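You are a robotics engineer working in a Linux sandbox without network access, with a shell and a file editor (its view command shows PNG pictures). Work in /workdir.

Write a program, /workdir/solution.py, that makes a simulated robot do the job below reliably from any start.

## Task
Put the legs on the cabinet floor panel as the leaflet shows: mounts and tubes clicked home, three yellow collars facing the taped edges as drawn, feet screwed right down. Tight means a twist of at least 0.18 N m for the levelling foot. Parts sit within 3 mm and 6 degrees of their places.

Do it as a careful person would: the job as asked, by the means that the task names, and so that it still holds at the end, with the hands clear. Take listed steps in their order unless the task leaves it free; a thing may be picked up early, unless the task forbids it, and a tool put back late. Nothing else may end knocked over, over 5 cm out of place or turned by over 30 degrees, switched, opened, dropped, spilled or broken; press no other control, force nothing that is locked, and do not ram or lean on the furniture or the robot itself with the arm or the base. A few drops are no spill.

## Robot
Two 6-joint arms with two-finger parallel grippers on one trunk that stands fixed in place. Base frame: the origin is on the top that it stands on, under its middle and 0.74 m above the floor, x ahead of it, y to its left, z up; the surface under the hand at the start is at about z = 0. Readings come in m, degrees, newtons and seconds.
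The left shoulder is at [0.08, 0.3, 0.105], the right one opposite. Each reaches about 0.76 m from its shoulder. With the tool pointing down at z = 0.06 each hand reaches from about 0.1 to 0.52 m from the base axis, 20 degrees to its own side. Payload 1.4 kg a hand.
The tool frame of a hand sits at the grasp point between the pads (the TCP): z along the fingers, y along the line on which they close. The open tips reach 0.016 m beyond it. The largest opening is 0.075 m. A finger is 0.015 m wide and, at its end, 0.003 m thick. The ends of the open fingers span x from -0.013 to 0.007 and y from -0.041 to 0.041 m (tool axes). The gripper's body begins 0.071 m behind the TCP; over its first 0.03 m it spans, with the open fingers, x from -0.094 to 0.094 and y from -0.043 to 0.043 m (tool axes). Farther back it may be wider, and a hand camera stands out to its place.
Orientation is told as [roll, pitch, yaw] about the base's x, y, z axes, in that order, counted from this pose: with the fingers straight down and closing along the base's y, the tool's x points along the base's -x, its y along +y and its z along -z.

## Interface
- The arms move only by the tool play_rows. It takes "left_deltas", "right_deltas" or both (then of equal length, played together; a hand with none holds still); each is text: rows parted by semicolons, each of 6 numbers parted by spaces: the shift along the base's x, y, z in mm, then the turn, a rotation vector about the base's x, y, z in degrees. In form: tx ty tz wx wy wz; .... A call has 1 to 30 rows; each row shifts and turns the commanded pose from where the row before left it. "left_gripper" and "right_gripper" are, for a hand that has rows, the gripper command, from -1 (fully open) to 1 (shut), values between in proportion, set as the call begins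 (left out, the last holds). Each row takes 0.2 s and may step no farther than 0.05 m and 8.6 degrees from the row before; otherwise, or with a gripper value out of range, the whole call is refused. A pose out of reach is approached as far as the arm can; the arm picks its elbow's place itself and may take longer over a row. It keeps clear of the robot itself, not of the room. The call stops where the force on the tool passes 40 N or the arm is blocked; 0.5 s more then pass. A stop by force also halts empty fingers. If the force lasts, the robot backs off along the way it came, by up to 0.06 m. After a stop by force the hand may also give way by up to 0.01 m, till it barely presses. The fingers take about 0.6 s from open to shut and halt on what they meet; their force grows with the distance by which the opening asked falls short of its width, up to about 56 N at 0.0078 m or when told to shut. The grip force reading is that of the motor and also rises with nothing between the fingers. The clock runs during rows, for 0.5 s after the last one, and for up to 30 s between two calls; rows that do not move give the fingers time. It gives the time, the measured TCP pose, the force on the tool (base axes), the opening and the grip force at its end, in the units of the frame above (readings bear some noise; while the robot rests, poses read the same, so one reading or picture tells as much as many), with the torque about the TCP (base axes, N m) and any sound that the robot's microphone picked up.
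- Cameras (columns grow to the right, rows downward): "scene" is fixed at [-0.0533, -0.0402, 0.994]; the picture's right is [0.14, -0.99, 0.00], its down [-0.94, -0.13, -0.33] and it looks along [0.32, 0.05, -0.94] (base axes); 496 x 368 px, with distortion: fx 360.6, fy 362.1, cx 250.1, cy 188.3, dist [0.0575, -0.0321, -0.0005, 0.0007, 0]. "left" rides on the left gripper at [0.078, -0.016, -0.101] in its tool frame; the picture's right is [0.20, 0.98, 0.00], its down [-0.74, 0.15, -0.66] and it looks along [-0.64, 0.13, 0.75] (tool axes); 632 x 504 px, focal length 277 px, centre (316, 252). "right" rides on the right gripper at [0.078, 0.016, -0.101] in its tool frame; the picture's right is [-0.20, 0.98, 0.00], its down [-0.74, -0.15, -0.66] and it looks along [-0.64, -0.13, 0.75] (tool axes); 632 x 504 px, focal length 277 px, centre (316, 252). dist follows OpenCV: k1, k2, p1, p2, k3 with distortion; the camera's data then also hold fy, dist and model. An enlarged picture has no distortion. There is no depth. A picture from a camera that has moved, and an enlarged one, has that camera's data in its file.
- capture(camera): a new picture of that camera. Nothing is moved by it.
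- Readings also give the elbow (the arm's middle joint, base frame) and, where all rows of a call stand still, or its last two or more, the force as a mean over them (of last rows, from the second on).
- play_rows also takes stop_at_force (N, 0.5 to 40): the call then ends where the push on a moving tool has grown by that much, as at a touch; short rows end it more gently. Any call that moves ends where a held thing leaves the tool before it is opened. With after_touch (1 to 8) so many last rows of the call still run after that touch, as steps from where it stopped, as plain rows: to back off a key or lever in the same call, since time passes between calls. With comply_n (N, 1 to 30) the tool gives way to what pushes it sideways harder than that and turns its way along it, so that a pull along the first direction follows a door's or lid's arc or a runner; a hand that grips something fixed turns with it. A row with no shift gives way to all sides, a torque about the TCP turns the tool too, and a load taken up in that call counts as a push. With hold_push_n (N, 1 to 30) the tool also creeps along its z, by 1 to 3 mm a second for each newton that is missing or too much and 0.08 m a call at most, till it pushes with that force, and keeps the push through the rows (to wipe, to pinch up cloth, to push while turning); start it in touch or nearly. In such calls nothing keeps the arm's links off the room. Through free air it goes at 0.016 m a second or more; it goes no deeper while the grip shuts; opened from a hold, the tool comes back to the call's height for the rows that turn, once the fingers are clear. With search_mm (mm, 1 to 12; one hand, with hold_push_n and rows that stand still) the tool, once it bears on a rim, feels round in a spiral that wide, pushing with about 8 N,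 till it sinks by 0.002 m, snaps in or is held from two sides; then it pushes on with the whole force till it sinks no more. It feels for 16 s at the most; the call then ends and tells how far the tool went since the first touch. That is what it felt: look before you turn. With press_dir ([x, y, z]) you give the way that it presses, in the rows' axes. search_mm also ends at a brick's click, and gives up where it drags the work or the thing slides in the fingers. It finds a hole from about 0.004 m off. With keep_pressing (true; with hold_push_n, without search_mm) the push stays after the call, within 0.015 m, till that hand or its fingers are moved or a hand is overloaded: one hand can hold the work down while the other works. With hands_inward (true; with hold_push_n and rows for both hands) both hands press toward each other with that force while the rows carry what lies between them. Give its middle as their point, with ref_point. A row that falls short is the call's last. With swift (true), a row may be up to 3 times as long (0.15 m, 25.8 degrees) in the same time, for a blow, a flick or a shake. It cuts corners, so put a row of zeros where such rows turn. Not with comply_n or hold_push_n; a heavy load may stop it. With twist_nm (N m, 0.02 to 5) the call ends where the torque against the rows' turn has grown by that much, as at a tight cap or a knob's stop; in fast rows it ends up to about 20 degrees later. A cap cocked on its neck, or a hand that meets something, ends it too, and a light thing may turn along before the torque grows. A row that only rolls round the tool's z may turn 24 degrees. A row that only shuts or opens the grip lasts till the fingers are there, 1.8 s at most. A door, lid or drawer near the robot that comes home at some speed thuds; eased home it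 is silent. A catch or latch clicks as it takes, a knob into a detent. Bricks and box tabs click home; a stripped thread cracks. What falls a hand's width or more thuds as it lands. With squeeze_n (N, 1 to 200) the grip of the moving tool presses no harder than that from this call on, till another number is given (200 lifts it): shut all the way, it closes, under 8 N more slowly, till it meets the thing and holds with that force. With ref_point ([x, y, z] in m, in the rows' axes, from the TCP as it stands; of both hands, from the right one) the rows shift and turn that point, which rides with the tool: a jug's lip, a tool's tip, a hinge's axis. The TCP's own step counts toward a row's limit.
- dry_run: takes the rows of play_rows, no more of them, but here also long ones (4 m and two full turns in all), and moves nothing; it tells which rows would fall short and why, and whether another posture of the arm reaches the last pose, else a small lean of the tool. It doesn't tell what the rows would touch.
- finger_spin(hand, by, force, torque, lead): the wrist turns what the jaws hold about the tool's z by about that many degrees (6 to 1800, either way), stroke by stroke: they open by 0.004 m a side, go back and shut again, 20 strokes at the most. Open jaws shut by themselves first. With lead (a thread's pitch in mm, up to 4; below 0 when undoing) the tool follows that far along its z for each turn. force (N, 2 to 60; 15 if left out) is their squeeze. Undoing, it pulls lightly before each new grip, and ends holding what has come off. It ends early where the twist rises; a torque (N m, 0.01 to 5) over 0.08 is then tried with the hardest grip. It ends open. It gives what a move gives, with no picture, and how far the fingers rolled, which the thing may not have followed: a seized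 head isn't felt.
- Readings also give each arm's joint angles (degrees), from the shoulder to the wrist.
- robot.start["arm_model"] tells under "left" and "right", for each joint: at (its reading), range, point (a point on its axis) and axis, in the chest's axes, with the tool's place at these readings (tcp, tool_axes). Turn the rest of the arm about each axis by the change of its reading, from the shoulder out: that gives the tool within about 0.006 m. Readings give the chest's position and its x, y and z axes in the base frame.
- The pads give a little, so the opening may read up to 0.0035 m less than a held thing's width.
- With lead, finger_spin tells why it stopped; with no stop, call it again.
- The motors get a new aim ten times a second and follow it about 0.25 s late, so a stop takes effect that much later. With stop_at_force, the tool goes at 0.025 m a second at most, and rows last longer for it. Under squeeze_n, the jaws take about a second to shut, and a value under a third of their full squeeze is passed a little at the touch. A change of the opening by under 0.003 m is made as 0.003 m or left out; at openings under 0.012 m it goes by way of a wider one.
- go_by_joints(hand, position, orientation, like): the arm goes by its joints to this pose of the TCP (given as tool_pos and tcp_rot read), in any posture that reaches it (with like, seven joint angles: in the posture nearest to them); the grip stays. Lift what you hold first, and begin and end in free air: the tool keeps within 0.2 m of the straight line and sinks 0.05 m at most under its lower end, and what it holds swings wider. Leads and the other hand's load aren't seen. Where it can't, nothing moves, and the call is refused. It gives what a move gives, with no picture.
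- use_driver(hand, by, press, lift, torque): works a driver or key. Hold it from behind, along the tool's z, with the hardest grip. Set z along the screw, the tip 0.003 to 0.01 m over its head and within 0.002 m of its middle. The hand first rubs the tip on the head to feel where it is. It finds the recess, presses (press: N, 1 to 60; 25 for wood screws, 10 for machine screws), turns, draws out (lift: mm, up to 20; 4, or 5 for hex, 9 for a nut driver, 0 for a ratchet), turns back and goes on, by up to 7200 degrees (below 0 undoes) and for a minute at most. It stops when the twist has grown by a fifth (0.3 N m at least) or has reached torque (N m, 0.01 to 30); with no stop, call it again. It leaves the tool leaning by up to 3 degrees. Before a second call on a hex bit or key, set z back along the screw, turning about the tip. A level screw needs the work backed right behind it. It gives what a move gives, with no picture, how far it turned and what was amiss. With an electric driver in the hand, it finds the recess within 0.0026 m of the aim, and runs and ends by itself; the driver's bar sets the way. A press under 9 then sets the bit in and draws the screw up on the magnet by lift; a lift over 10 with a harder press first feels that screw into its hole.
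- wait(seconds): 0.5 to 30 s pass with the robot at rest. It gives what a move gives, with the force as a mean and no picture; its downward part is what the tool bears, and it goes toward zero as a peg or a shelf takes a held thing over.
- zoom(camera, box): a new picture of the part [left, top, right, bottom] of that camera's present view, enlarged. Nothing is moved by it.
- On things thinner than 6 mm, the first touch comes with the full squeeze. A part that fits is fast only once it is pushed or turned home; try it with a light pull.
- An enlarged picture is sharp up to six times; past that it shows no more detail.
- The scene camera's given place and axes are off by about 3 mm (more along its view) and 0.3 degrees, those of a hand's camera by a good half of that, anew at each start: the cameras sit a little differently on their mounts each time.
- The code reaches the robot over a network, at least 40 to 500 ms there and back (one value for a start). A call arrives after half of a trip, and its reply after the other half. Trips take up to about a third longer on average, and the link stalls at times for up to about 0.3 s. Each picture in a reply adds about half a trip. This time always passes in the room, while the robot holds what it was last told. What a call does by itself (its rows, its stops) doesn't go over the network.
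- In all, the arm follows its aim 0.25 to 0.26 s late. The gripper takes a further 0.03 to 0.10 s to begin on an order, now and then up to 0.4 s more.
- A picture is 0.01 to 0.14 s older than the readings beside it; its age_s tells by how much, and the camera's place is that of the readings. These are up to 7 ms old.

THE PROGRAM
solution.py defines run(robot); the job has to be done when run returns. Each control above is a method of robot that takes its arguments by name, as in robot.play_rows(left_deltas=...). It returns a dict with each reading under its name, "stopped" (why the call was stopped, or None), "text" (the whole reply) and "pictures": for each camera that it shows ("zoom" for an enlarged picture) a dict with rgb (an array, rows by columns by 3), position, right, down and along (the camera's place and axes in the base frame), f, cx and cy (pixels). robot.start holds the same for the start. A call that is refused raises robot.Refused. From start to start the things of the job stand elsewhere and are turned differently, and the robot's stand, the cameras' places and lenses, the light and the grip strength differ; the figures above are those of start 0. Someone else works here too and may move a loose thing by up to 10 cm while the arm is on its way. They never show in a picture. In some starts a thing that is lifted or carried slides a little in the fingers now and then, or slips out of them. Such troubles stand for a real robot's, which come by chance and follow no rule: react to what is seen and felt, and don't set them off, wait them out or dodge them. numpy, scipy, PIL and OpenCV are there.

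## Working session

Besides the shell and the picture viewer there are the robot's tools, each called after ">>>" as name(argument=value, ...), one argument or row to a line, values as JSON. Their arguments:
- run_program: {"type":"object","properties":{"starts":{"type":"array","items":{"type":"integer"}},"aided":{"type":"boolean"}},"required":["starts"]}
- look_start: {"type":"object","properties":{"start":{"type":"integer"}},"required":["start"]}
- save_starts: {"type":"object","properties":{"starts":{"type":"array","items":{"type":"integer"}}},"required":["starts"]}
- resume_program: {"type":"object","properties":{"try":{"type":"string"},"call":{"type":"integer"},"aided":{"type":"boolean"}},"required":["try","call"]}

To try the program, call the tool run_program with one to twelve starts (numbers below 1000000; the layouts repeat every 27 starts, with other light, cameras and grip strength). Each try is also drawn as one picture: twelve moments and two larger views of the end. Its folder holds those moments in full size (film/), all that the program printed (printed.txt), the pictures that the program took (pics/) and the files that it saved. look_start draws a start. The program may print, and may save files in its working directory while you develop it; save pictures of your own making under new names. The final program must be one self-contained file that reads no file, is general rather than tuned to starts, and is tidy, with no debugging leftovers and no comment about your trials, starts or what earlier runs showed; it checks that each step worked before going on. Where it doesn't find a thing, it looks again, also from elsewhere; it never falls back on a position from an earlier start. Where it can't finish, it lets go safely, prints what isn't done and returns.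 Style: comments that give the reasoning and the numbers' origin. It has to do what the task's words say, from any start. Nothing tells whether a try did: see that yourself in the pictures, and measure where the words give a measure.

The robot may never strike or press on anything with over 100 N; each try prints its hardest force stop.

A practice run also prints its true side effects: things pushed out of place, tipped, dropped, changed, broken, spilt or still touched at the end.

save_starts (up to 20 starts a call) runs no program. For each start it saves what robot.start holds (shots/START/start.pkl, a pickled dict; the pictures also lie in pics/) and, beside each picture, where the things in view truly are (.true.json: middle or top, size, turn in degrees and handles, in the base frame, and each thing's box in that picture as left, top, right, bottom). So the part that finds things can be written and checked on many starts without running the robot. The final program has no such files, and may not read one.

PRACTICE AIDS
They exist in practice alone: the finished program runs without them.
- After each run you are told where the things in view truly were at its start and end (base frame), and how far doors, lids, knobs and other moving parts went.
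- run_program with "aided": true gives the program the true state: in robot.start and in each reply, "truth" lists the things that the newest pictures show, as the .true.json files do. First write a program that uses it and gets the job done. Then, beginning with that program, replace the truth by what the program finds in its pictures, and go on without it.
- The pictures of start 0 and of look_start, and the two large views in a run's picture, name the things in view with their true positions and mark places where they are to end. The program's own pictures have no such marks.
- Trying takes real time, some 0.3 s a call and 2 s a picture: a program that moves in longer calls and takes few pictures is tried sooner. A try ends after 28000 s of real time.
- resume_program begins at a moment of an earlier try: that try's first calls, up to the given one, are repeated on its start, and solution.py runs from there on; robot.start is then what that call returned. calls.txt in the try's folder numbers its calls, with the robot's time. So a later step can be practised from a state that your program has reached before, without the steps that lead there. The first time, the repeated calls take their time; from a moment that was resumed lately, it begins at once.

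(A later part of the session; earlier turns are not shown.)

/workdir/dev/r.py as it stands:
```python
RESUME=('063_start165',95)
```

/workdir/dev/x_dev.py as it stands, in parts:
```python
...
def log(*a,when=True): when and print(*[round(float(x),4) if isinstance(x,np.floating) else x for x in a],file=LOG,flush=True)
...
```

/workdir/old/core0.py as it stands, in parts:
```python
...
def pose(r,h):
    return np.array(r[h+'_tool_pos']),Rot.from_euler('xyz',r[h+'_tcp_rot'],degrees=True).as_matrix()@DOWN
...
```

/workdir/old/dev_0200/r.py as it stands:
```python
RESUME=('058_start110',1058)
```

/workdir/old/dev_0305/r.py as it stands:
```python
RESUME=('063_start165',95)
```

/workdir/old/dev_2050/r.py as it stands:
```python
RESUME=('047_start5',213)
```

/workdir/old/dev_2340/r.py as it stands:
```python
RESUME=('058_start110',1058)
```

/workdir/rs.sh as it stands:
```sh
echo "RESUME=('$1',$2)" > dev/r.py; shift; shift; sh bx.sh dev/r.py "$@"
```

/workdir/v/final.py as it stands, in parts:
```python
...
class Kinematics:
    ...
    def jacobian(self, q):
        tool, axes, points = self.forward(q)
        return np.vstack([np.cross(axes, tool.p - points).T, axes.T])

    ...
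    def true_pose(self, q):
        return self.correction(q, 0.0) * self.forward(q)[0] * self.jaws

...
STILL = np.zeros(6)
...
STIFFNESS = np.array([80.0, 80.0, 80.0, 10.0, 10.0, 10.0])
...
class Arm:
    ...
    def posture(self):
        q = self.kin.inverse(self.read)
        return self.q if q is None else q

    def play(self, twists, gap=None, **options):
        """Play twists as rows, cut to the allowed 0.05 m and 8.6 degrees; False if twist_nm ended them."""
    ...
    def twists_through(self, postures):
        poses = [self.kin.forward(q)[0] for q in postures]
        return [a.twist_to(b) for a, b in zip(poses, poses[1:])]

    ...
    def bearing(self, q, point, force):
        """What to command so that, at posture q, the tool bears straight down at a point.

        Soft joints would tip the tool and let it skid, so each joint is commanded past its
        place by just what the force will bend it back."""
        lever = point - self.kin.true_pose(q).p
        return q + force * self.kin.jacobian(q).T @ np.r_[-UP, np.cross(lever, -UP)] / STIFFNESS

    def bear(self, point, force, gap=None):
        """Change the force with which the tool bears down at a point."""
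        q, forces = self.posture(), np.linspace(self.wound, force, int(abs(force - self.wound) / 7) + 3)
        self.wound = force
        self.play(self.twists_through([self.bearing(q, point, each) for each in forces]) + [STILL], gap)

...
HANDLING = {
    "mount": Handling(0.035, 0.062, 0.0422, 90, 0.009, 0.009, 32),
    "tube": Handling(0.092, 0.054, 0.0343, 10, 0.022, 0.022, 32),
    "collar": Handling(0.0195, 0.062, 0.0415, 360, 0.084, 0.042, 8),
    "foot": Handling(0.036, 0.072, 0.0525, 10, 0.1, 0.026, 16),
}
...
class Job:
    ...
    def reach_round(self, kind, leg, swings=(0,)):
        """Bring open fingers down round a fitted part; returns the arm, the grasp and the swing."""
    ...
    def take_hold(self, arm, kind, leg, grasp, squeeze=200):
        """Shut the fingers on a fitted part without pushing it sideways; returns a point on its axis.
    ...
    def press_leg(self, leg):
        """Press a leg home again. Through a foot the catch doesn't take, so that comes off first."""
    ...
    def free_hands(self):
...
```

>>> run_program(
  starts=[201],
  aided=false,
)

```text
start 201: the program ran to its end; ended at 4706 s after 2798 calls; force stops 0; side effects: none; picture: runs/068_start201/film.png
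truly, at the start (base frame, m): cabinet floor panel middle [0.302, 0.138, 0.009], turned -92.0 degrees; plinth collar middle [0.489, 0.236, 0.012], turned -93.0 degrees; plinth collar middle [0.392, 0.32, 0.012], turned -124.0 degrees; plinth collar middle [0.431, 0.429, 0.012], turned 32.0 degrees; leg mount middle [0.194, 0.351, 0.018], turned -99.0 degrees; leg tube middle [0.37, -0.047, 0.052], turned -93.0 degrees; levelling foot middle [0.217, -0.046, 0.021], turned -95.0 degrees; leg tube middle [0.377, -0.149, 0.052], turned -106.0 degrees; levelling foot middle [0.166, -0.126, 0.021], turned -78.0 degrees; leg mount middle [0.297, 0.35, 0.018], turned -112.0 degrees; leg tube middle [0.494, -0.058, 0.052], turned -104.0 degrees; levelling foot middle [0.295, -0.046, 0.021], turned -97.0 degrees; leg mount middle [0.32, 0.453, 0.018], turned -100.0 degrees; leg tube middle [0.478, -0.169, 0.052], turned -72.0 degrees; levelling foot middle [0.282, -0.148, 0.021], turned -65.0 degrees; black hob breaker middle [0.345, -0.314, 0.037], turned -90.0 degrees
truly, at the end (base frame, m): cabinet floor panel middle [0.302, 0.139, 0.009], turned -92.0 degrees; plinth collar middle [0.386, 0.038, 0.096], turned -2.0 degrees; plinth collar middle [0.209, 0.235, 0.096], turned -92.0 degrees; plinth collar middle [0.205, 0.052, 0.096], turned -92.0 degrees; leg mount middle [0.218, 0.235, 0.027], turned 178.0 degrees; leg tube middle [0.218, 0.235, 0.074], turned -60.0 degrees; levelling foot middle [0.218, 0.235, 0.121], turned -6.0 degrees; leg mount middle [0.394, 0.228, 0.027], turned -92.0 degrees; leg tube middle [0.387, 0.044, 0.074], turned -80.0 degrees; levelling foot middle [0.394, 0.228, 0.121], turned -21.0 degrees; leg mount middle [0.211, 0.051, 0.027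], turned 179.0 degrees; leg tube middle [0.394, 0.228, 0.074], turned -109.0 degrees; levelling foot middle [0.211, 0.051, 0.121], turned -137.0 degrees; leg mount middle [0.387, 0.044, 0.027], turned 88.0 degrees; leg tube middle [0.211, 0.051, 0.074], turned -24.0 degrees; levelling foot middle [0.387, 0.044, 0.121], turned -41.0 degrees
Done: four legs are clicked home, with their collars and tight feet.
```

```bash
cd /workdir && cp old/final_0305.py solution.py; grep -n -i "pop" runs/068_start201/log.txt | cut -c1-120; wc -l runs/068_start201/log.txt; n=$(grep -n -i "pop" runs/068_start201/log.txt | head -1 | cut -d: -f1); sed -n "$((n-45)),$((n+12))p" runs/068_start201/log.txt | cut -c1-230
```

```text
463:   ! 861 heard : pop
586:   ! 1068 heard : pop
644:   ! 1173 heard : pop
821:   ! 1432 heard : pop
1056:   ! 1801 heard : pop
1132:   ! 1925 heard : pop
1199:   ! 2038 heard : pop
1293:   ! 2209 heard : pop
1474:   ! 2489 heard : pop
1691 runs/068_start201/log.txt
   aimed [-1.05 -0.2  -0.43] [-0.02 -0.15  0.15]
   hold [-0.99 -0.09 -0.12] 0.053 [0.  0.5 1.2]
      turn 100.1 299 True [-0.6 -1.2  7. ] [ 0.02 -0.05  0.05] [-0.6  -2.53 -0.56] 8
   panel 0.85 1.14 [-0.22 -0.   -0.54] -0.05
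   fitted foot 3 0.97 0.12 [-0.05 -0.37  7.26] 1.4
   aimed [ 0.67 -0.28 -0.7 ] [ 0.38  0.08 -0.21]
   hold [ 0.33 -0.24 -0.57] 0.0524 [0.6 0.3 0. ]
      turn 99.5 399 True [-1.1 -1.9  4.4] [ 0.09 -0.11  0.07] [-0.92 -0.9  -0.98] 8
   panel 0.84 1.17 [ 0.12 -0.33 -0.69] -0.09
   fitted foot 3 0.98 0.12 [-0.09 -0.41  6.53] 2.7
   aimed [ 0.15 -0.36  0.12] [ 0.02 -0.02 -0.04]
   hold [ 0.31 -0.33  1.2 ] 0.0536 [ 0.1 -0.2  0.8]
      turn 99.6 498 True [-1.  -0.9  4.8] [ 0.01 -0.1   0.03] [-0.65 -1.07 -3.89] 8
   panel 0.83 1.14 [-0.06  0.17 -0.73] -0.03
   fitted foot 3 1.0 0.12 [-0.03 -0.36  5.67] -0.0
   aimed [-0.68 -0.17 -2.13] [-0.22  0.19 -0.38]
   hold [-1.13 -0.07 -1.94] 0.0527 [-1.   0.3 -0.5]
      turn 99.7 598 True [-1.5 -0.2  7.5] [-0.04 -0.04  0.09] [-0.74 -1.73  0.78] 8
   panel 0.84 1.19 [-0.01 -0.36 -0.62] 0.02
   fitted foot 3 1.0 0.12 [-0.08 -0.4   4.83] 2.2
   aimed [ 0.08  0.04 -0.95] [-0.22 -0.06 -0.37]
   hold [-0.76  0.5  -0.77] 0.053 [-0.3  0.1 -0.8]
      turn 99.4 698 True [-1.5 -1.1  5.6] [ 0.06 -0.23  0.07] [-0.36 -1.22 -0.47] 8
   panel 0.85 1.14 [-0.04  0.17 -0.61] 0.02
   fitted foot 3 0.97 0.12 [-0.02 -0.37  3.99] 2.1
   aimed [-1.15 -0.36 -0.4 ] [ 0.08 -0.01  0.08]
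   hold [-0.7  -0.1  -0.39] 0.0527 [1.2 0.7 0.5]
      turn 100.0 798 True [-1.1 -0.1  6.1] [-0.05 -0.14  0.03] [-0.46 -1.83 -0.74] 8
   panel 0.88 1.37 [ 0.43  0.16 -0.66] 0.0
   fitted foot 3 1.0 0.12 [-0.15 -0.36  3.25] 0.5
   aimed [-0.15  0.43 -1.06] [-0.25  0.01 -0.09]
   hold [-0.14  0.27 -1.26] 0.053 [ 0.2 -0.2  0.4]
      turn 99.8 897 True [-1.1 -1.4  6. ] [ 0.03 -0.02  0.03] [-1.19 -1.42 -0.42] 8
   panel 0.88 1.31 [-0.2   0.09 -0.86] -0.04
   fitted foot 3 0.97 0.12 [-0.16 -0.47  2.51] 1.2
   aimed [-1.25 -0.2  -1.12] [-0.06  0.11 -0.08]
   hold [-1.9  -0.06 -1.07] 0.053 [-0.4 -0.3  0.1]
      turn 99.8 997 True [-0.7 -1.7  5.9] [ 0.04 -0.07  0.03] [-0.32 -2.72  0.2 ] 8
   panel 0.87 1.14 [-0.11 -0.36 -0.51] 0.1
   fitted foot 3 0.98 0.12 [-0.09 -0.32  1.63] 2.3
   aimed [0.36 0.03 0.26] [0.2  0.17 0.03]
   hold [-0.11 -0.13 -0.29] 0.0524 [0.2 0.  1. ]
      turn 55.2 1052 True [ 1.5 -2.3  6.2] [0.11 0.05 0.09] [-0.68 -0.46 -0.78] 8
      turn 1.4 1054 True [-0.4 -3.2  6.8] [0.23 0.   0.1 ] [-0.45 -0.39 -0.77] 8
      turn 1.2 1055 True [ 0.2 -3.1  6.7] [ 0.26 -0.04  0.08] [-0.44 -0.41 -0.85] 8
   ! 861 heard : pop
      turn 1.4 1056 True [ 0.5 -2.1  7.9] [ 0.12 -0.12  0.1 ] [-0.52 -0.23 -0.84] 7
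      turn 0.8 1057 True [-1.1 -1.8  6.7] [ 0.13 -0.12  0.04] [-0.66 -0.18 -0.91] 7
      turn 1.2 1058 True [-0.9 -1.8  7.1] [ 0.13 -0.08  0.08] [-0.59 -0.13 -0.89] 7
      turn 1.1 1059 True [-0.5 -2.2  7.6] [ 0.12 -0.04  0.14] [-0.68 -0.23 -0.89] 7
      turn 1.3 1061 True [-1.  -1.5  6.8] [ 0.14 -0.05  0.2 ] [-0.71  0.02 -1.06] 7
      turn 1.5 1062 True [-1.8 -1.5  6.2] [ 0.14 -0.09  0.16] [-0.74 -0.29 -1.2 ] 7
      turn 1.1 1063 True [-0.2 -2.5  8. ] [ 0.14 -0.03  0.2 ] [-0.73 -0.11 -1.19] 7
      turn 1.3 1065 True [-1.1 -2.3  7.1] [ 0.09 -0.14  0.16] [-0.7  -0.14 -1.16] 7
      turn 1.2 1066 True [ 0.2 -1.   7.3] [0.08 0.   0.16] [-0.75 -0.05 -1.02] 7
      turn 1.2 1067 True [-2.6 -1.6  6.3] [ 0.05 -0.16  0.25] [-0.65 -0.32 -1.15] 7
      turn 1.4 1068 True [-0.6 -2.5  7.1] [ 0.15 -0.05  0.22] [-0.49 -0.28 -0.89] 7
      turn 1.0 1069 True [-1.2 -1.1  6.9] [ 0.08 -0.1   0.27] [-0.53 -0.75 -1.22] 7
```

```bash
cd /workdir && L=runs/068_start201/log.txt; grep -n -i "snap" $L | cut -c1-60 | tr '\n' ' '; echo; for n in $(grep -n -i "pop" $L | cut -d: -f1 | tail -8); do echo ------; sed -n "$((n-6)),$((n+2))p" $L | cut -c1-130; done; grep -n "log(" dev/*.py | grep -E "turn|hold|aimed" | cut -c1-260
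```

```text
51:   ! 96 heard : snap 63:   ! 123 heard : snap 75:   ! 152 heard : snap 90:   ! 186 heard : snap 103:   ! 221 heard : snap 115:   ! 256 heard : snap 131:   ! 290 heard : snap 145:   ! 323 heard : snap 563:   ! 1024 heard : snap 621:   ! 1126 heard : snap 689:   ! 1252 heard : snap 902:   ! 1567 heard : snap 1105:   ! 1880 heard : snap 1171:   ! 1990 heard : snap 1234:   ! 2104 heard : snap 1451:   ! 2446 heard : snap 1515:   ! 2557 heard : snap 
------
   panel 0.82 2.43 [-0.2   0.01 -0.78] 0.03
   fitted foot 3 0.96 0.11 [-0.11 -0.54  8.76] -4.8
   panel 0.92 1.19 [-0.22  0.6  -0.17] -0.02
   fitted foot 3 0.98 0.11 [-0.22 -0.12  8.88] 1.2
   aimed [ 0.45 -0.19  0.19] [0.05 0.13 0.32]
   hold [ 1.16 -0.04  0.5 ] 0.053 [ 0.3 -0.4  0.7]
   ! 1068 heard : pop
      turn 98.6 99 True [-0.4 -0.7  8.7] [ 0.03 -0.08  0.06] [-0.84  1.04 -1.85] 7
@ 1069 cpu 128 real 1984
------
   panel 0.82 2.11 [0.44 0.59 0.6 ] 0.25
   fitted foot 3 0.89 0.07 [-0.23 -0.33  9.02] 2.6
   panel 0.92 1.22 [-0.06  0.88  0.21] 0.21
   fitted foot 3 0.96 0.1 [-0.4  -0.09  9.17] -2.1
   aimed [-0.51 -0.17  0.15] [ 0.02 -0.16 -0.11]
   hold [-1.02  0.48 -0.02] 0.053 [-1.   0.3 -0.1]
   ! 1173 heard : pop
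      turn 119.5 119 True [-2.2 -1.2  5.7] [ 0.07 -0.16  0.02] [-1.44 -1.82 -1.01] 7
@ 1174 cpu 138 real 2168
------
      turn 1.1 1074 True [-0.7 -2.   8.2] [ 0.07 -0.04  0.29] [-0.79 -0.22 -0.81] 8
      turn 1.0 1075 True [-2.2 -1.4  7.5] [ 0.08 -0.05  0.31] [-0.89 -0.43 -0.9 ] 8
   panel 0.78 2.39 [0.27 0.39 0.38] -0.01
   fitted foot 3 0.96 0.09 [-0.11 -0.03  0.04] -2.2
   aimed [ 0.24 -0.19 -0.01] [-0.01 -0.03 -0.14]
   hold [0.47 0.21 0.87] 0.053 [-1.  -0.2  0. ]
   ! 1432 heard : pop
      turn 0.6 1076 True [ 2.  -0.2  9.2] [ 0.1  -0.16  0.  ] [-0.82  0.56 -1.6 ] 7
      turn 0.9 1077 True [-0.1 -0.1  7.3] [ 0.11 -0.05  0.17] [-1.01  0.54 -1.65] 7
------
   hold [ 0.22 -0.54 -0.11] 0.053 [-0.5  1.3 -0.2]
      turn 59.0 119 True [ 2.  -0.9  5.4] [0.1  0.11 0.06] [ 0.74 -1.04 -0.64] 8
   panel 0.91 1.2 [ 0.09 -0.11 -0.85] 0.08
   fitted foot 3 0.97 0.12 [-0.03 -0.3   8.73] 2.7
   aimed [-0.18  0.   -0.93] [ 0.08  0.19 -0.35]
   hold [-0.18 -0.01 -1.03] 0.0524 [-0.3 -0.5 -0.1]
   ! 1801 heard : pop
      turn 59.1 178 True [ 1.7 -1.9  6.7] [0.11 0.13 0.07] [-0.84 -0.34  0.04] 7
@ 1802 cpu 181 real 3358
------
   panel 0.83 2.61 [-0.19 -0.08 -0.23] -0.13
   fitted foot 3 0.98 0.1 [-0.48 -0.55  9.71] 2.0
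   panel 0.74 2.39 [ 0.32  0.37 -0.09] 0.02
   fitted foot 3 0.96 0.06 [-0.44 -0.69  9.64] 1.7
   aimed [-0.98  0.19 -0.49] [ 0.02 -0.21 -0.52]
   hold [-0.99 -0.06 -0.15] 0.0527 [-1.1 -0.9  0.9]
   ! 1925 heard : pop
      turn 59.5 59 True [-1.2 -1.7  7.3] [ 0.08 -0.11  0.1 ] [-1.25 -1.05 -1.25] 7
@ 1927 cpu 192 real 3560
------
   hold [0.38 0.47 2.09] 0.053 [-0.8  0.1  0.3]
      turn 59.6 60 True [ 0.4 -2.7  5.6] [ 0.23 -0.01  0.05] [-0.19 -0.21 -2.7 ] 8
   panel 0.93 1.28 [ 0.04  1.06 -0.37] 0.14
   fitted foot 3 0.97 0.11 [-0.31 -0.27  9.02] 2.7
   aimed [-0.04 -0.12 -0.13] [-0.09 -0.2   0.07]
   hold [-0.04  0.07 -0.28] 0.0527 [-0.3 -0.3 -0.6]
   ! 2038 heard : pop
      turn 59.7 119 True [ 0.5 -3.3  5.5] [0.13 0.04 0.12] [-0.65 -1.35 -0.43] 7
@ 2039 cpu 202 real 3751
------
      turn 139.0 973 True [0.5 0.3 7.2] [-0.01  0.01  0.05] [-1.25 -3.45 -2.32] 8
   panel 0.89 1.16 [-0.07 -0.19 -0.96] -0.1
   fitted foot 3 0.92 0.12 [-0.39 -0.06  1.49] -3.6
   aimed [ 0.16  0.13 -1.28] [ 0.21 -0.08  0.16]
   hold [-0.06  0.52 -0.46] 0.053 [ 0.5 -0.4  1. ]
      turn 78.7 1052 True [-1.1  0.2  6.7] [ 0.18 -0.12  0.06] [-0.17  0.32 -1.29] 8
   ! 2209 heard : pop
      turn 1.3 1053 True [-0.4 -1.5  8.4] [ 0.12 -0.13  0.02] [-0.16  0.42 -1.3 ] 7
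      turn 1.3 1055 True [0.2 0.1 7.5] [ 0.09 -0.12  0.05] [-0.47  0.29 -1.36] 7
------
   panel 0.83 2.55 [0.24 0.39 0.18] 0.16
   fitted foot 3 0.94 0.13 [-0.51 -0.53  8.54] -0.4
   panel 0.81 2.35 [-0.07  0.14  0.24] -0.01
   fitted foot 3 0.96 0.1 [-0.34 -0.32  8.66] 3.2
   aimed [ 0.08  0.15 -0.6 ] [-0.13 -0.24  0.45]
   hold [-0.58  0.3  -0.54] 0.0527 [ 1.1 -1.1  0.4]
   ! 2489 heard : pop
      turn 58.8 59 True [-0.8 -1.5  7.4] [ 0.07 -0.11  0.09] [-0.19 -0.31 -0.33] 7
@ 2490 cpu 227 real 4557
dev/e1.py:45:        m=b.next_move(job.arms,'foot',job.has_failed); log('MOVE',m.leg,m.arm.side); job.take_turn(m.arm); job.pick(m.arm,m.part,m.grasp)
dev/e13.py:13:    log('DROP',part.kind,height,1000*P.p); return True
dev/e2.py:29:    log('=== pull 2'); arm,t=hold_foot(job,2); truth(job,2,arm)
dev/e3.py:37:    log('=== A pull 3'); arm,t=hold_foot(job,3); pull(job,3,arm,5)
dev/e3.py:40:    log('=== C leg 1 press and twist'); arm,t=hold_foot(job,1); arm.sink(.002); arm.shift(-.008); st('pushed',arm)
dev/e3.py:44:    log('=== D plate of leg 2'); arm=job.arms[0]; job.take_turn(arm)
dev/e4.py:46:        log('=== tube only'); arm,t=hold_tube(job,1); popit(job,1,arm,[0,1,0]); 
dev/e9.py:15:                self.play([STILL]*8,hold_push_n=30,press_dir=[0,0,-1],keep_pressing=True); rep('hold',q); log(self.reply['text'][:300])
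dev/i_job.py:331:        log('   home', round(1000 * ((arm.pose * arm.hold).p - goal.p)[2], 1), arm.force, self.link.clicks)
dev/i_job.py:402:        log('   aimed', 1000 * (arm.pose.p - pose.p) @ pose.R, np.degrees(pose.twist_to(arm.pose)[3:]))
dev/i_job.py:404:        log('   hold', 1000 * (arm.pose.p - pose.p) @ pose.R, arm.gap, arm.force)
dev/i_job.py:425:        log('      turn', round(turned, 1), round(self.turned[leg]), free, arm.force, arm.torque, 1000 * (arm.pose.p - axis), self.link.clicks)
```

```bash
cd /workdir && for d in runs/05[5-9]_* runs/06[0-4]_*; do [ -f $d/log.txt ] && echo -n "$(basename $d):$(grep -c 'heard : .*pop' $d/log.txt) "; done; echo; ls dev old | head -80; ls *.md *.txt 2>/dev/null
```

```text
056_start32:0 056_start40:0 056_start72:0 056_start99:0 057_start31:0 057_start32:0 057_start33:0 057_start37:1 057_start38:0 057_start40:0 057_start41:0 057_start42:0 057_start43:0 057_start44:0 058_start108:0 058_start109:0 058_start110:0 058_start111:0 058_start115:0 058_start116:0 058_start117:0 058_start120:0 058_start126:0 058_start127:1 059_start110:0 060_start139:0 060_start140:0 060_start141:0 060_start142:0 060_start144:0 060_start145:0 060_start146:1 060_start148:0 060_start149:1 060_start150:1 060_start151:0 060_start152:0 061_start0:0 061_start1:0 061_start13:0 061_start2:0 061_start3:0 061_start6:0 062_start0:0 062_start10:0 062_start111:0 062_start14:0 062_start16:0 062_start17:0 062_start18:0 062_start19:0 062_start30:0 062_start4:0 062_start8:0 062_start9:0 063_start162:0 063_start164:0 063_start165:0 063_start166:0 063_start175:0 063_start176:0 063_start178:0 063_start179:0 063_start180:0 063_start181:1 064_start165:0 
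dev:
a_geom.py
b_kin.py
c_holes.py
d_fit.py
e0.py
e1.py
e10.py
e11.py
e12.py
e13.py
e14.py
e15.py
e16.py
e17.py
e2.py
e3.py
e4.py
e5.py
e6.py
e7.py
e70.py
e71.py
e8.py
e9.py
e_parts.py
f_arm.py
g_survey.py
h_plan.py
i_job.py
r.py
x_dev.py

old:
cal.py
core0.py
dev_0200
dev_0305
dev_0900
dev_1005
dev_1100
dev_1500
dev_1630
dev_1740
dev_2030
dev_2050
dev_2340
e1.py
e10.py
e11.py
e2.py
e3.py
e4.py
e5.py
e6.py
e7.py
e8.py
e9.py
final_0305.py
kin0.py
t1.py
t10.py
t11.py
t2.py
t3.py
t4.py
t5.py
t6.py
t7.py
t8.py
t9.py
x_arm.py
```

```bash
cd /workdir; L=runs/068_start201/log.txt; grep -n "^@" $L | cut -c1-40 | tr '\n' ' '; echo; sed -n 1,400p dev/e17.py; sed -n 398,412p $L | cut -c1-150; sed -n 392,470p dev/i_job.py
```

```text
1:@ 0 cpu 0 real 0 54:@ 98 cpu 21 real 150 66:@ 125 cpu 29 real 195 78:@ 154 cpu 34 real 240 93:@ 188 cpu 37 real 289 106:@ 223 cpu 45 real 352 118:@ 258 cpu 52 real 408 134:@ 292 cpu 55 real 462 148:@ 325 cpu 57 real 508 157:@ 355 cpu 63 real 555 166:@ 388 cpu 67 real 599 171:@ 405 cpu 79 real 640 183:@ 440 cpu 81 real 687 187:@ 444 cpu 81 real 690 191:@ 447 cpu 81 real 695 195:@ 449 cpu 82 real 697 204:@ 477 cpu 90 real 739 295:@ 603 cpu 95 real 1008 299:@ 607 cpu 95 real 1011 308:@ 634 cpu 102 real 1049 392:@ 749 cpu 106 real 1293 402:@ 773 cpu 110 real 1326 490:@ 886 cpu 114 real 1606 565:@ 1026 cpu 122 real 1929 569:@ 1030 cpu 122 real 1932 578:@ 1054 cpu 126 real 1962 588:@ 1069 cpu 128 real 1984 623:@ 1128 cpu 132 real 2108 627:@ 1132 cpu 132 real 2112 636:@ 1159 cpu 136 real 2141 646:@ 1174 cpu 138 real 2168 691:@ 1254 cpu 144 real 2316 695:@ 1258 cpu 144 real 2320 704:@ 1279 cpu 149 real 2348 834:@ 1443 cpu 155 real 2684 904:@ 1569 cpu 163 real 2960 920:@ 1589 cpu 166 real 2983 928:@ 1597 cpu 167 real 2991 938:@ 1623 cpu 171 real 3022 1025:@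 1740 cpu 176 real 3268 1029:@ 1745 cpu 176 real 3275 1038:@ 1773 cpu 179 real 3306 1058:@ 1802 cpu 181 real 3358 1107:@ 1882 cpu 187 real 3505 1115:@ 1890 cpu 188 real 3512 1124:@ 1913 cpu 190 real 3537 1134:@ 1927 cpu 192 real 3560 1173:@ 1992 cpu 197 real 3683 1177:@ 1995 cpu 198 real 3687 1186:@ 2017 cpu 200 real 3712 1201:@ 2039 cpu 202 real 3751 1236:@ 2106 cpu 207 real 3889 1240:@ 2109 cpu 207 real 3892 1249:@ 2130 cpu 210 real 3920 1323:@ 2237 cpu 214 real 4142 1453:@ 2448 cpu 224 real 4509 1457:@ 2452 cpu 224 real 4512 1466:@ 2475 cpu 226 real 4536 1476:@ 2490 cpu 227 real 4557 1517:@ 2559 cpu 233 real 4679 1533:@ 2579 cpu 236 real 4704 1537:@ 2583 cpu 236 real 4708 1546:@ 2603 cpu 239 real 4733 1678:@ 2782 cpu 245 real 5114 1682:@ 2787 cpu 246 real 5121 1686:@ 2791 cpu 246 real 5128 1690:@ 2795 cpu 246 real 5132 
def resumed(job):
    for cam in ('scene','left','right'):
        r=job.link.call('capture',camera=cam)
        for t in r.get('truth',[]):
            if 'collar' in t['name'] or 'tube' in t['name']: print(cam,{k:v for k,v in t.items() if k!='box'})
   panel 0.79 2.1 [-0.32 -2.14 -1.46] 0.08
   aim (0, 0) [ 0.03 -0.32 29.2 ]
   sunk 14 [-0.48 -0.6  15.19] [ 1.1 -0.6  0.1]
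   home 13.7 [ 1.1 -0.6  0.1] 8
@ 773 cpu 110 real 1326
   stance left 20 340 50 3.8
   panel 0.74 2.43 [ 0.06 -0.15 -0.32] -0.07
   fitted foot 3 0.98 0.09 [-0.15 -0.45  9.39] 1.7
   panel 0.86 1.13 [-0.06  0.64 -0.12] -0.02
   fitted foot 3 0.98 0.12 [-0.08 -0.35  9.5 ] 2.4
   aimed [-1.01 -0.4   1.32] [-0.34  0.17  0.07]
   hold [-1.16 -0.19  1.2 ] 0.053 [-0.3  0.8  0. ]
      turn 99.5 99 True [-1.9 -0.9  6.6] [ 0.05 -0.09  0.06] [-0.19 -2.02 -2.12] 8
   panel 0.86 1.34 [ 0.5   0.5  -0.49] 0.13
   fitted foot 3 0.98 0.11 [-0.13 -0.34  8.79] 3.0
        arm.settle(target.raised(0.024), 0.0015)
        arm.line(target, 0.008)
        return arm, grasp, swing

    def take_hold(self, arm, kind, leg, grasp, squeeze=200):
        """Shut the fingers on a fitted part without pushing it sideways; returns a point on its axis.

        The picture is taken in the very posture of the grip, where the arm's errors cancel best."""
        pose = self.sight_fitted(arm, kind, leg)[0] * self.bench.pose_of(kind, leg) * grasp
        arm.settle(pose, 0.0025, 6, off_centre=0.0005)
        log('   aimed', 1000 * (arm.pose.p - pose.p) @ pose.R, np.degrees(pose.twist_to(arm.pose)[3:]))
        arm.grip(0, squeeze)
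        log('   hold', 1000 * (arm.pose.p - pose.p) @ pose.R, arm.gap, arm.force)
        if abs(arm.gap - HANDLING[kind].width) > 0.004:
            raise Trouble(f"the fingers missed a fitted {kind}")
        return pose.p

    def grip_foot(self, arm, leg, grasp, turn):
        """Turn the open fingers round a foot by some degrees from a grasp, grip it there and steady the leg."""
        grasp = flat_pose(0, 0, 0, turn) * grasp
        start = self.bench.pose_of("foot", leg) * grasp
        arm.orbit(arm.pose.p, wrap(start.yaw - arm.pose.yaw), arm.pose.p[2] - start.p[2])
        axis = self.take_hold(arm, "foot", leg, grasp, LIGHT if self.turned[leg] < FREE_TURN else FIRM)
        arm.bear(axis, STEADYING)
        return axis

    def turn_foot(self, arm, leg, axis, degrees, **options):
        """Screw a gripped foot in (or out, below 0); False if twist_nm ended it."""
        bench, yaw = self.bench, arm.pose.yaw
        free = arm.orbit(axis, -degrees, PITCH * degrees / 360, **options)
        turned = wrap(yaw - arm.pose.yaw - degrees) + degrees
        self.turned[leg] = max(self.turned[leg] + turned, 0.0)
        bench.fitted[leg]["foot"] = Pose().raised(np.clip(bench.height("foot", leg) - PITCH * turned / 360, 0, THREAD))
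        log('      turn', round(turned, 1), round(self.turned[leg]), free, arm.force, arm.torque, 1000 * (arm.pose.p - axis), self.link.clicks)
        return free

    def release_foot(self, arm):
        """Open as the push is taken off: sooner the hand would drop, later the leg would stand unsteadied."""
        arm.bear(arm.pose.p, 0.0, HANDLING["foot"].opening)

    def nearly_down(self, leg):
        """Whether, by the count of its turns, a foot is about to bind."""
        return FREE_TURN <= self.turned[leg] < FREE_TURN + 55

    def stroke(self, arm, leg, axis, room):
        """Turn a gripped foot by up to room degrees; True once it is tight.

        A stop by twist takes the steadying push off with a jerk, so the turns are counted and the
        last of them made in small steps. The stop only guards against a wrong count."""
        start, left = self.turned[leg], FREE_TURN - self.turned[leg]
        degrees = min(left + 5, room) if left > 0 else room
        if not self.nearly_down(leg) and not self.turn_foot(arm, leg, axis, degrees, twist_nm=0.24):
            room -= self.turned[leg] - start
            start = self.turned[leg] = FREE_TURN + 5
            arm.bear(axis, STEADYING)
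        # The wrist adds 0.17 N m for each degree that the foot doesn't follow. Binding takes 0.3 N m
        # and the joints' friction up to 0.15, so a reading of 0.42 is well over the 0.18 asked for.
        for _ in range(50):
            if not self.nearly_down(leg) or self.turned[leg] - start > room + 3:
                break
            self.turn_foot(arm, leg, axis, 1.3, squeeze_n=FIRM)
            log('      again', arm.torque[2], when=arm.torque[2] > 0.42)
            # One reading may be 0.1 N m off, so a high one is taken again at rest.
            if arm.torque[2] > 0.42 and arm.play([STILL]) and arm.torque[2] > 0.38:
                log('      tight', arm.torque[2])
                return True
        return False

    def screw(self, leg):
        """Screw a foot down by strokes round its axis, and tighten it."""
        arm, grasp, swing = self.reach_round("foot", leg, SWINGS)
        for _ in range(900 // swing):    # five turns
            tight = self.stroke(arm, leg, self.grip_foot(arm, leg, grasp, swing), 2 * swing)
            self.release_foot(arm)
            if self.link.clicks < self.clicks_due():
                self.bench.setbacks.append((*self.stance, 5.0))
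                return
            if tight:
                self.sight_fitted(arm, "foot", leg)
```

```bash
cd /workdir && grep -n -A8 "^HANDLING" dev/*.py | cut -c1-200; cat dev/e4.py | sed -n 1,60p | cut -c1-220; sed -n 345,392p dev/i_job.py
```

```text
dev/h_plan.py:12:HANDLING = {
dev/h_plan.py-13-    "mount": Handling(0.035, 0.062, 0.0422, 90, 0.009, 0.009, 32),
dev/h_plan.py-14-    "tube": Handling(0.092, 0.054, 0.0343, 10, 0.022, 0.022, 32),
dev/h_plan.py-15-    "collar": Handling(0.0195, 0.062, 0.0415, 360, 0.084, 0.042, 8),
dev/h_plan.py-16-    "foot": Handling(0.036, 0.072, 0.0525, 10, 0.1, 0.026, 16),
dev/h_plan.py-17-}
dev/h_plan.py-18-# As the leaflet draws it: the two collars at the FRONT tape face it, the far one at the END tape faces that.
dev/h_plan.py-19-COLLAR_YAWS = {0: 90.0, 2: 0.0, 3: 0.0}
dev/h_plan.py-20-LEANS = (-42, -35, -28, -21, -14, -7, 0, 8, 15, 20, 25, 30, 35, 42, 50)    # of a grasp, from straight down

def truth(job,leg,arm=None):
    at=job.bench.panel(LEG_PLACES[leg])+[.006,.007,0]; seen={}
    for cam in ([arm.side] if arm else ['scene']):
        for t in job.link.call('capture',camera=cam)['truth']:
            if norm((np.array(t['centre'])-at)[:2])<.03: seen[t['name'][-5:]]=(np.round(np.array(t['centre'])*1000).astype(int).tolist(),[round(1000*z) for z in t['foot_top_z']],t['yaw'],t['tilt'])
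    log('      T',sorted(seen.items()))
def st(tag,arm): log('  ',tag,1000*arm.pose.p,'F',arm.force,'M',arm.torque,arm.gap)
def hold_tube(job,leg):
    arm,grasp=job.stance_at('tube',leg); 
    job.travel(arm,(job.bench.seat('tube',leg)*grasp).raised(.04),.054)
    panel=job.sight_panel(arm,leg)[0]; t=panel*job.bench.fitted[leg]['tube']; t=flat_pose(*t.p,panel.yaw)*grasp
    arm.settle(t.raised(.03)); arm.line(t,.008); arm.settle(t); arm.grip(0); st('grip',arm); return arm,t

def hold_foot(job,leg,sq=200):
    arm,grasp=job.stance_at('foot',leg); 
    job.travel(arm,(job.bench.seat('foot',leg)*grasp).raised(.045),.072)
    panel=job.sight_panel(arm,leg)[0]; t=panel*job.bench.fitted[leg]['foot']; t=flat_pose(*t.p,panel.yaw)*grasp
    arm.settle(t.raised(.03)); arm.line(t,.008); arm.settle(t); arm.grip(0,sq); st('grip',arm); return arm,t
def wiggle(job,leg,arm,d):
    for a in (.004,.007,.010,.013):
        v=np.r_[np.array(d)*a,0,0,0]
        arm.play([v/2,v/2,STILL,STILL,STILL,-v/2,-v/2,-v/2,STILL,v/2,STILL,STILL]); st('wiggle %g'%a,arm)
        if arm.reply.get('heard'): log(arm.reply['text'][-300:]); break
    truth(job,leg,arm)

def pull(job,leg,arm,n=3):
    z=arm.pose.p[2]; done=0
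    for i in range(8):
        arm.shift(.003); done+=.003; st('pull',arm)
        if arm.force[2]<-7 or arm.pose.p[2]>z+n*.001: break
    truth(job,leg,arm); arm.shift(-done)
def pr(job,leg,arm):
    c=job.link.clicks; arm.sink(.002); arm.press(job.bench.seat('foot',leg).p,lambda: job.link.clicks>c); truth(job,leg,arm); return job.link.clicks>c

def popit(job,leg,arm,d):
    c=job.link.clicks
    for a in (.008,.011,.014,.017,.02):
        v=np.r_[np.array(d)*a,0,0,0]
        arm.play([v/2,v/2,STILL,STILL,STILL,-v/2,-v/2,-v/2,STILL,v/2,STILL,STILL]); st('wiggle %g'%a,arm)
        if job.link.clicks<c: break
    truth(job,leg,arm)
def resumed(job):
    b=job.bench
    for k in range(2):
        log('=== tube only'); arm,t=hold_tube(job,1); popit(job,1,arm,[0,1,0]); 
        if k: arm.shift(.006); truth(job,1,arm); arm.shift(-.006)
        arm.grip(.054); truth(job,1,arm)
        arm.settle(t); arm.grip(0); pr(job,1,arm); arm.grip(.054); arm.settle(t); arm.grip(0); pull(job,1,arm,4); arm.grip(.054)
    checkpoint(job)
            costs = np.array([np.max([np.roll(costs, k, axis=2) for k in range(-swing // 10, swing // 10 + 1)], axis=0)
                              + 150 / max(swing, 10) for swing in swings])
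            if np.isinf(costs.min()):
                break
            s, a, b, k = np.unravel_index(costs.argmin(), costs.shape)
            log('   stance', self.arms[a].side, LEANS[b], 10 * k, swings[s], round(costs.min(), 1))
            arm, swing = self.arms[a], swings[s]
            if all(self.gets_to(arm, pose * grasp_on(kind, TURNS[k] + end, LEANS[b]), 0.01) for end in {-swing, swing}):
                return arm, grasp_on(kind, TURNS[k], LEANS[b]), swing
        raise Trouble(f"a {kind} is out of reach")

    def sight_fitted(self, arm, kind, leg):
        """Measure a fitted part's height. Returns the motion that takes things from their places on the bench
        to where this hand sees them, how much of the part's outline agreed, and its turn from its seat."""
        bench = self.bench
        panel, view = self.sight_panel(arm, leg)
        seen = panel * bench.panel.inv()
        part = Part(kind, seen * bench.pose_of(kind, leg))
        # The feet overhang all else, and parts of its own colour merge with it.
        others = solids_of(Part(name, seen * bench.pose_of(name, other))
                           for other in range(4) for name in bench.fitted[other]
                           if (name, other) != (kind, leg) and (name == "foot" or COLOURS[name] == COLOURS[kind]))
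        if kind == "collar":
            others.append((seen * bench.pose_of("tube", leg))(TUBE_NECK))
        starts = [part.pose * flat_pose(0, 0, 0, turn) for turn in range(0, 360, 36 if kind == "collar" else 360)]
        freedom = freedom_about(part.pose, part.pose, (0.5, 0.5, 3), (0.6, 0.6, 7))
        pose, share, length = best_of((fit_outline([view], part.pieces(), start, freedom, others, (2, 5), 0.0002)
                                       for start in starts), 0.75)
        offset = (seen * bench.seat(kind, leg)).inv() * pose
        log('   fitted', kind, leg, round(share, 2), round(length, 2), 1000 * offset.p, round(offset.yaw, 1))
        save('fitted', view, fits=[(SHAPES[kind], pose)])
        if share > 0.55:
            bench.fitted[leg][kind] = Pose(max(offset.p[2], 0) * UP, bench.fitted[leg][kind].R)
        return seen, share, offset.yaw

    def reach_round(self, kind, leg, swings=(0,)):
        """Bring open fingers down round a fitted part; returns the arm, the grasp and the swing."""
        arm, grasp, swing = self.stance_at(kind, leg, swings)
        if kind == "tube":    # above a collar
            grasp = grasp.raised(0.01)
        self.last_leg, self.stance = leg, (arm.side, self.bench.pose_of(kind, leg) * grasp)
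        self.aligned.discard(leg)
        self.travel(arm, (self.bench.pose_of(kind, leg) * grasp).raised(0.028), HANDLING[kind].opening)
        seen, share, _ = self.sight_fitted(arm, kind, leg)
        if share < 0.2:
            raise Trouble(f"a fitted {kind} isn't in its place")
        target = seen * self.bench.pose_of(kind, leg) * grasp
        arm.settle(target.raised(0.024), 0.0015)
```

```bash
cd /workdir && cat > dev/e18.py <<'EOF'
def resumed(job):
    leg=3
    for P in (8,20,0,14):
        for d in ([0,1,0],[1,0,0],[.707,-.707,0]):
            try:
                arm,grasp,_=job.reach_round('tube',leg)
                axis=job.take_hold(arm,'tube',leg,grasp)
                arm.bear(axis,P); arm.play([STILL]*4); f0=arm.force.copy(); p0=arm.pose.p.copy(); c=job.link.clicks; F=[]
                q=arm.posture(); J=arm.kin.jacobian(q); lever=axis-arm.kin.true_pose(q).p
                unit=J.T@np.r_[d,np.cross(lever,d)]/STIFFNESS
                base=arm.bearing(q,axis,P)
                for k in range(1,30):
                    arm.play(arm.twists_through([base+unit*.7*(k-1),base+unit*.7*k])+[STILL]*2)
                    F.append(-(arm.force-f0)@d)
                    if job.link.clicks<c: break
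                log('RESULT P',P,'d',d,'cmd N',round(.7*k,1),'f0',f0,'F',np.array(F[-5:]),'Fz',arm.force[2],'moved',1000*(arm.pose.p-p0),job.link.clicks<c)
                arm.play(arm.twists_through([base+unit*.7*k,base])+[STILL])
                arm.bear(axis,0.,HANDLING['tube'].opening)
                for _ in range(3):
                    if job.link.clicks<c: job.press_leg(leg)
            except Trouble as t:
                log('RESULT trouble',t); job.free_hands()
EOF
sh rs.sh 068_start201 325 dev/e18.py
```

```text
(no output)
```

>>> resume_program(
  try="068_start201",
  call=325,
)

```text
start 201: the program ran to its end; ended at 814 s after 243 calls; force stops 0; side effects: none; picture: runs/069_start201/film.png
truly, at the start (base frame, m): cabinet floor panel middle [0.302, 0.138, 0.009], turned -92.0 degrees; plinth collar middle [0.489, 0.236, 0.012], turned -93.0 degrees; plinth collar middle [0.392, 0.32, 0.012], turned -124.0 degrees; plinth collar middle [0.431, 0.429, 0.012], turned 32.0 degrees; leg mount middle [0.194, 0.351, 0.018], turned -99.0 degrees; leg tube middle [0.37, -0.047, 0.052], turned -93.0 degrees; levelling foot middle [0.217, -0.046, 0.021], turned -95.0 degrees; leg tube middle [0.377, -0.149, 0.052], turned -106.0 degrees; levelling foot middle [0.166, -0.126, 0.021], turned -78.0 degrees; leg mount middle [0.297, 0.35, 0.018], turned -112.0 degrees; leg tube middle [0.494, -0.058, 0.052], turned -104.0 degrees; levelling foot middle [0.295, -0.046, 0.021], turned -97.0 degrees; leg mount middle [0.32, 0.453, 0.018], turned -100.0 degrees; leg tube middle [0.478, -0.169, 0.052], turned -72.0 degrees; levelling foot middle [0.282, -0.148, 0.021], turned -65.0 degrees; black hob breaker middle [0.345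, -0.314, 0.037], turned -90.0 degrees
truly, at the end (base frame, m): cabinet floor panel middle [0.347, 0.129, 0.009], turned -102.0 degrees; plinth collar middle [0.542, 0.223, 0.012], turned -91.0 degrees; plinth collar middle [0.392, 0.32, 0.012], turned -124.0 degrees; plinth collar middle [0.431, 0.429, 0.012], turned 32.0 degrees; leg mount middle [0.282, 0.237, 0.028], turned 167.0 degrees; leg tube middle [0.282, 0.237, 0.075], turned -71.0 degrees; levelling foot middle [0.217, -0.046, 0.021], turned -95.0 degrees; leg mount middle [0.454, 0.199, 0.027], turned -102.0 degrees; leg tube middle [0.414, 0.02, 0.074], turned -91.0 degrees; levelling foot middle [0.166, -0.126, 0.021], turned -78.0 degrees; leg mount middle [0.242, 0.057, 0.027], turned 168.0 degrees; leg tube middle [0.454, 0.199, 0.074], turned -120.0 degrees; levelling foot middle [0.295, -0.046, 0.021], turned -97.0 degrees; leg mount middle [0.414, 0.02, 0.027], turned 77.0 degrees; leg tube middle [0.242, 0.057, 0.074], turned -34.0 degrees; levelling foot middle [0.282, -0.148, 0.021], turned -65.0 degrees
```

```bash
cd /workdir && cp old/final_0305.py solution.py; grep -E "RESULT|heard|Trace|Error|stance" runs/069_start201/log.txt | cut -c1-220
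```

```text
   stance left 0 340 0 15.0
   ! 362 heard : pop
RESULT P 8 d [0, 1, 0] cmd N 16.8 f0 [ 0.7 -0.1  7.4] F [6.6 6.1 5.9 5.5 6.7] Fz 8.2 moved [-8.51 26.14  2.45] True
   stance left 0 340 0 15.0
   ! 378 heard : snap
   stance left 0 350 0 15.0
   ! 410 heard : pop
RESULT P 8 d [1, 0, 0] cmd N 11.9 f0 [0.2 0.2 7.1] F [7.3 6.5 8.4 7.4 6.7] Fz 7.1 moved [20.3  -2.81 -0.4 ] True
   ! 412 heard : snap
   stance left 0 350 0 15.0
RESULT P 8 d [0.707, -0.707, 0] cmd N 20.3 f0 [ 0.5 -0.7  6.7] F [8.84 7.56 8.34 6.29 6.22] Fz 4.8 moved [ 58.14 -28.     0.06] False
   ! 458 heard : pop
   stance left 0 350 0 15.0
RESULT trouble the panel isn't where it was
   stance left 0 350 0 15.0
RESULT trouble the panel isn't where it was
   stance left 0 350 0 15.0
RESULT trouble the panel isn't where it was
   stance left 0 350 0 15.0
RESULT trouble the panel isn't where it was
   stance left 0 350 0 15.0
RESULT trouble the panel isn't where it was
   stance left 0 350 0 15.0
RESULT trouble the panel isn't where it was
   stance left 0 350 0 15.0
RESULT trouble the panel isn't where it was
   stance left 0 350 0 15.0
RESULT trouble the panel isn't where it was
   stance left 0 350 0 15.0
RESULT trouble the panel isn't where it was
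   stance left 0 350 0 15.0
RESULT trouble the panel isn't where it was
```

```bash
cd /workdir && L=runs/068_start201/log.txt; awk '/stance/{s=$0; n=0} /fitted foot/{leg=$3} /turn /{n++; t=$3} /heard : pop/{print "POP leg",leg,"after",n,"turn calls, at",t,"|",s} /tight/{print "tight leg",leg,n,"|",s} /heard : snap/{print "  snap",$2,s}' $L | tail -24; for r in 057_start37 058_start127 060_start146 060_start149 060_start150 063_start181; do echo $r; awk '/stance/{s=$0; n=0} /fitted foot/{leg=$3} /turn /{n++; t=$3} /heard : pop/{print "POP leg",leg,"after",n,"turn calls, at",t,"|",s, "|", prev} {prev=$0}' runs/$r/log.txt | cut -c1-200; done; sed -n 500,565p $L | grep -v -E "panel|aimed" | cut -c1-120 | tail -24
```

```text
tight leg 1 35 |    stance left 20 350 60 3.4
POP leg 3 after 13 turn calls, at 1055 |    stance left 20 340 50 3.8
tight leg 3 37 |    stance left 20 340 50 3.8
  snap 1024    stance left 0 340 0 15.0
POP leg 3 after 0 turn calls, at 0 |    stance left 8 340 50 4.2
  snap 1126    stance left 0 340 0 15.0
POP leg 3 after 0 turn calls, at 0 |    stance left 30 340 60 4.5
  snap 1252    stance left 0 340 0 15.0
POP leg 3 after 37 turn calls, at 1075 |    stance left 15 300 30 7.1
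tight leg 3 47 |    stance left 15 300 30 7.1
  snap 1567    stance left 0 340 0 15.0
tight leg 0 35 |    stance left 25 320 50 4.0
POP leg 3 after 2 turn calls, at 119 |    stance left 15 20 30 7.3
  snap 1880    stance left 0 340 0 15.0
POP leg 3 after 0 turn calls, at 0 |    stance left 25 300 30 7.6
  snap 1990    stance left 0 340 0 15.0
POP leg 3 after 1 turn calls, at 60 |    stance left 25 20 30 7.7
  snap 2104    stance left 0 340 0 15.0
POP leg 3 after 8 turn calls, at 1052 |    stance left 8 340 70 8.1
tight leg 3 35 |    stance left 8 340 70 8.1
  snap 2446    stance left 0 340 0 15.0
POP leg 3 after 0 turn calls, at 0 |    stance left 8 300 30 8.4
  snap 2557    stance left 0 340 0 15.0
tight leg 3 47 |    stance left 8 20 30 8.4
057_start37
POP leg  after  turn calls, at  |  | MOVE collar 2 left 1.3 [425.4  247.93  -0.13] lean 20 t 661.9 plans 0 (0, 0) goal [241.33 -30.99  84.  ] 0
058_start127
POP leg 3 after 18 turn calls, at 1063 |    stance left 15 310 60 3.3 |       turn 1.2 1063 True [-0.4 -1.8  6.4] [ 0.05 -0.11  0.2 ] [-0.92 -1.28 -0.01] 8
060_start146
POP leg 3 after 11 turn calls, at 1053 |    stance left 20 330 50 4.0 |       turn 55.2 1053 True [-0.7 -2.2  5.2] [ 0.21 -0.11  0.03] [ 0.82 -1.55 -0.18] 8
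060_start149
POP leg 0 after 11 turn calls, at 874 |    stance left 35 320 40 5.0 |    hold [0.69 0.   0.36] 0.0527 [-0.1 -0.6  0.2]
060_start150
POP leg 2 after 20 turn calls, at 1066 |    stance left 25 310 60 3.7 |       turn 0.9 1066 True [-0.3 -0.6  7.7] [-0.06 -0.34  0.23] [ 1.04  0.04 -1.23] 8
063_start181
POP leg 0 after 7 turn calls, at 836 |    stance right 25 40 60 3.8 |    hold [-0.57  0.54 -1.18] 0.0529 [2.1 0.9 1.7]
   fitted foot 3 0.88 0.1 [-0.16 -0.27  8.16] 3.9
   hold [-0.37 -0.98  0.44] 0.0527 [ 0.6 -0.6  0.6]
      turn -118.7 132 True [0.2 0.8 6.9] [-0.12 -0.04 -0.06] [ 0.41 -0.61 -0.36] 7
   fitted foot 3 0.94 0.1 [-0.17 -0.47  8.92] 1.6
   hold [0.66 0.57 0.28] 0.053 [ 0.7 -0.5 -1. ]
      turn -119.1 13 True [1.4 0.5 6.6] [-0.13 -0.12 -0.09] [-0.96 -0.64 -0.55] 7
   fitted foot 3 0.91 0.11 [-0.3  -0.38  9.77] -0.7
   hold [-0.55 -1.25 -0.31] 0.053 [-0.3  0.4  1.2]
      turn -119.2 0 True [-0.1 -0.6  8.1] [-0.11 -0.08 -0.06] [-0.27 -0.36 -0.69] 7
   fitted foot 3 0.9 0.1 [-0.43 -0.63 10.03] -0.4
   hold [-1.32 -0.23  0.85] 0.0527 [-0.8  0.2  0.1]
      turn -119.2 0 True [-0.9 -0.2  5.6] [-0.11 -0.11 -0.06] [ 0.22 -0.44 -0.73] 7
   fitted foot 3 0.96 0.1 [-0.32 -0.64 10.03] 0.3
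   hold [0.54 0.45 0.8 ] 0.0527 [0.3 0.1 2. ]
   held 0.88 0.12 [-2.54  0.13 -0.92] [-0.03 -0.29  0.94] y -0.31
   stance left 0 340 0 15.0
   fitted tube 3 0.86 0.11 [ 0.04 -0.12 -0.99] -0.5
   fitted tube 3 0.85 0.12 [-0.06 -0.14 -0.33] 2.9
   hold [-0.49 -0.35  0.75] 0.035 [0.5 0.3 1. ]
      press 8 [-0.4 -0.6  7.2] 122.8 7
      press 16 [-0.3  0.5 16.2] 122.3 7
   ! 1024 heard : snap
      press 23 [ 1.   0.4 23.1] 122.0 8
@ 1026 cpu 122 real 1929
```

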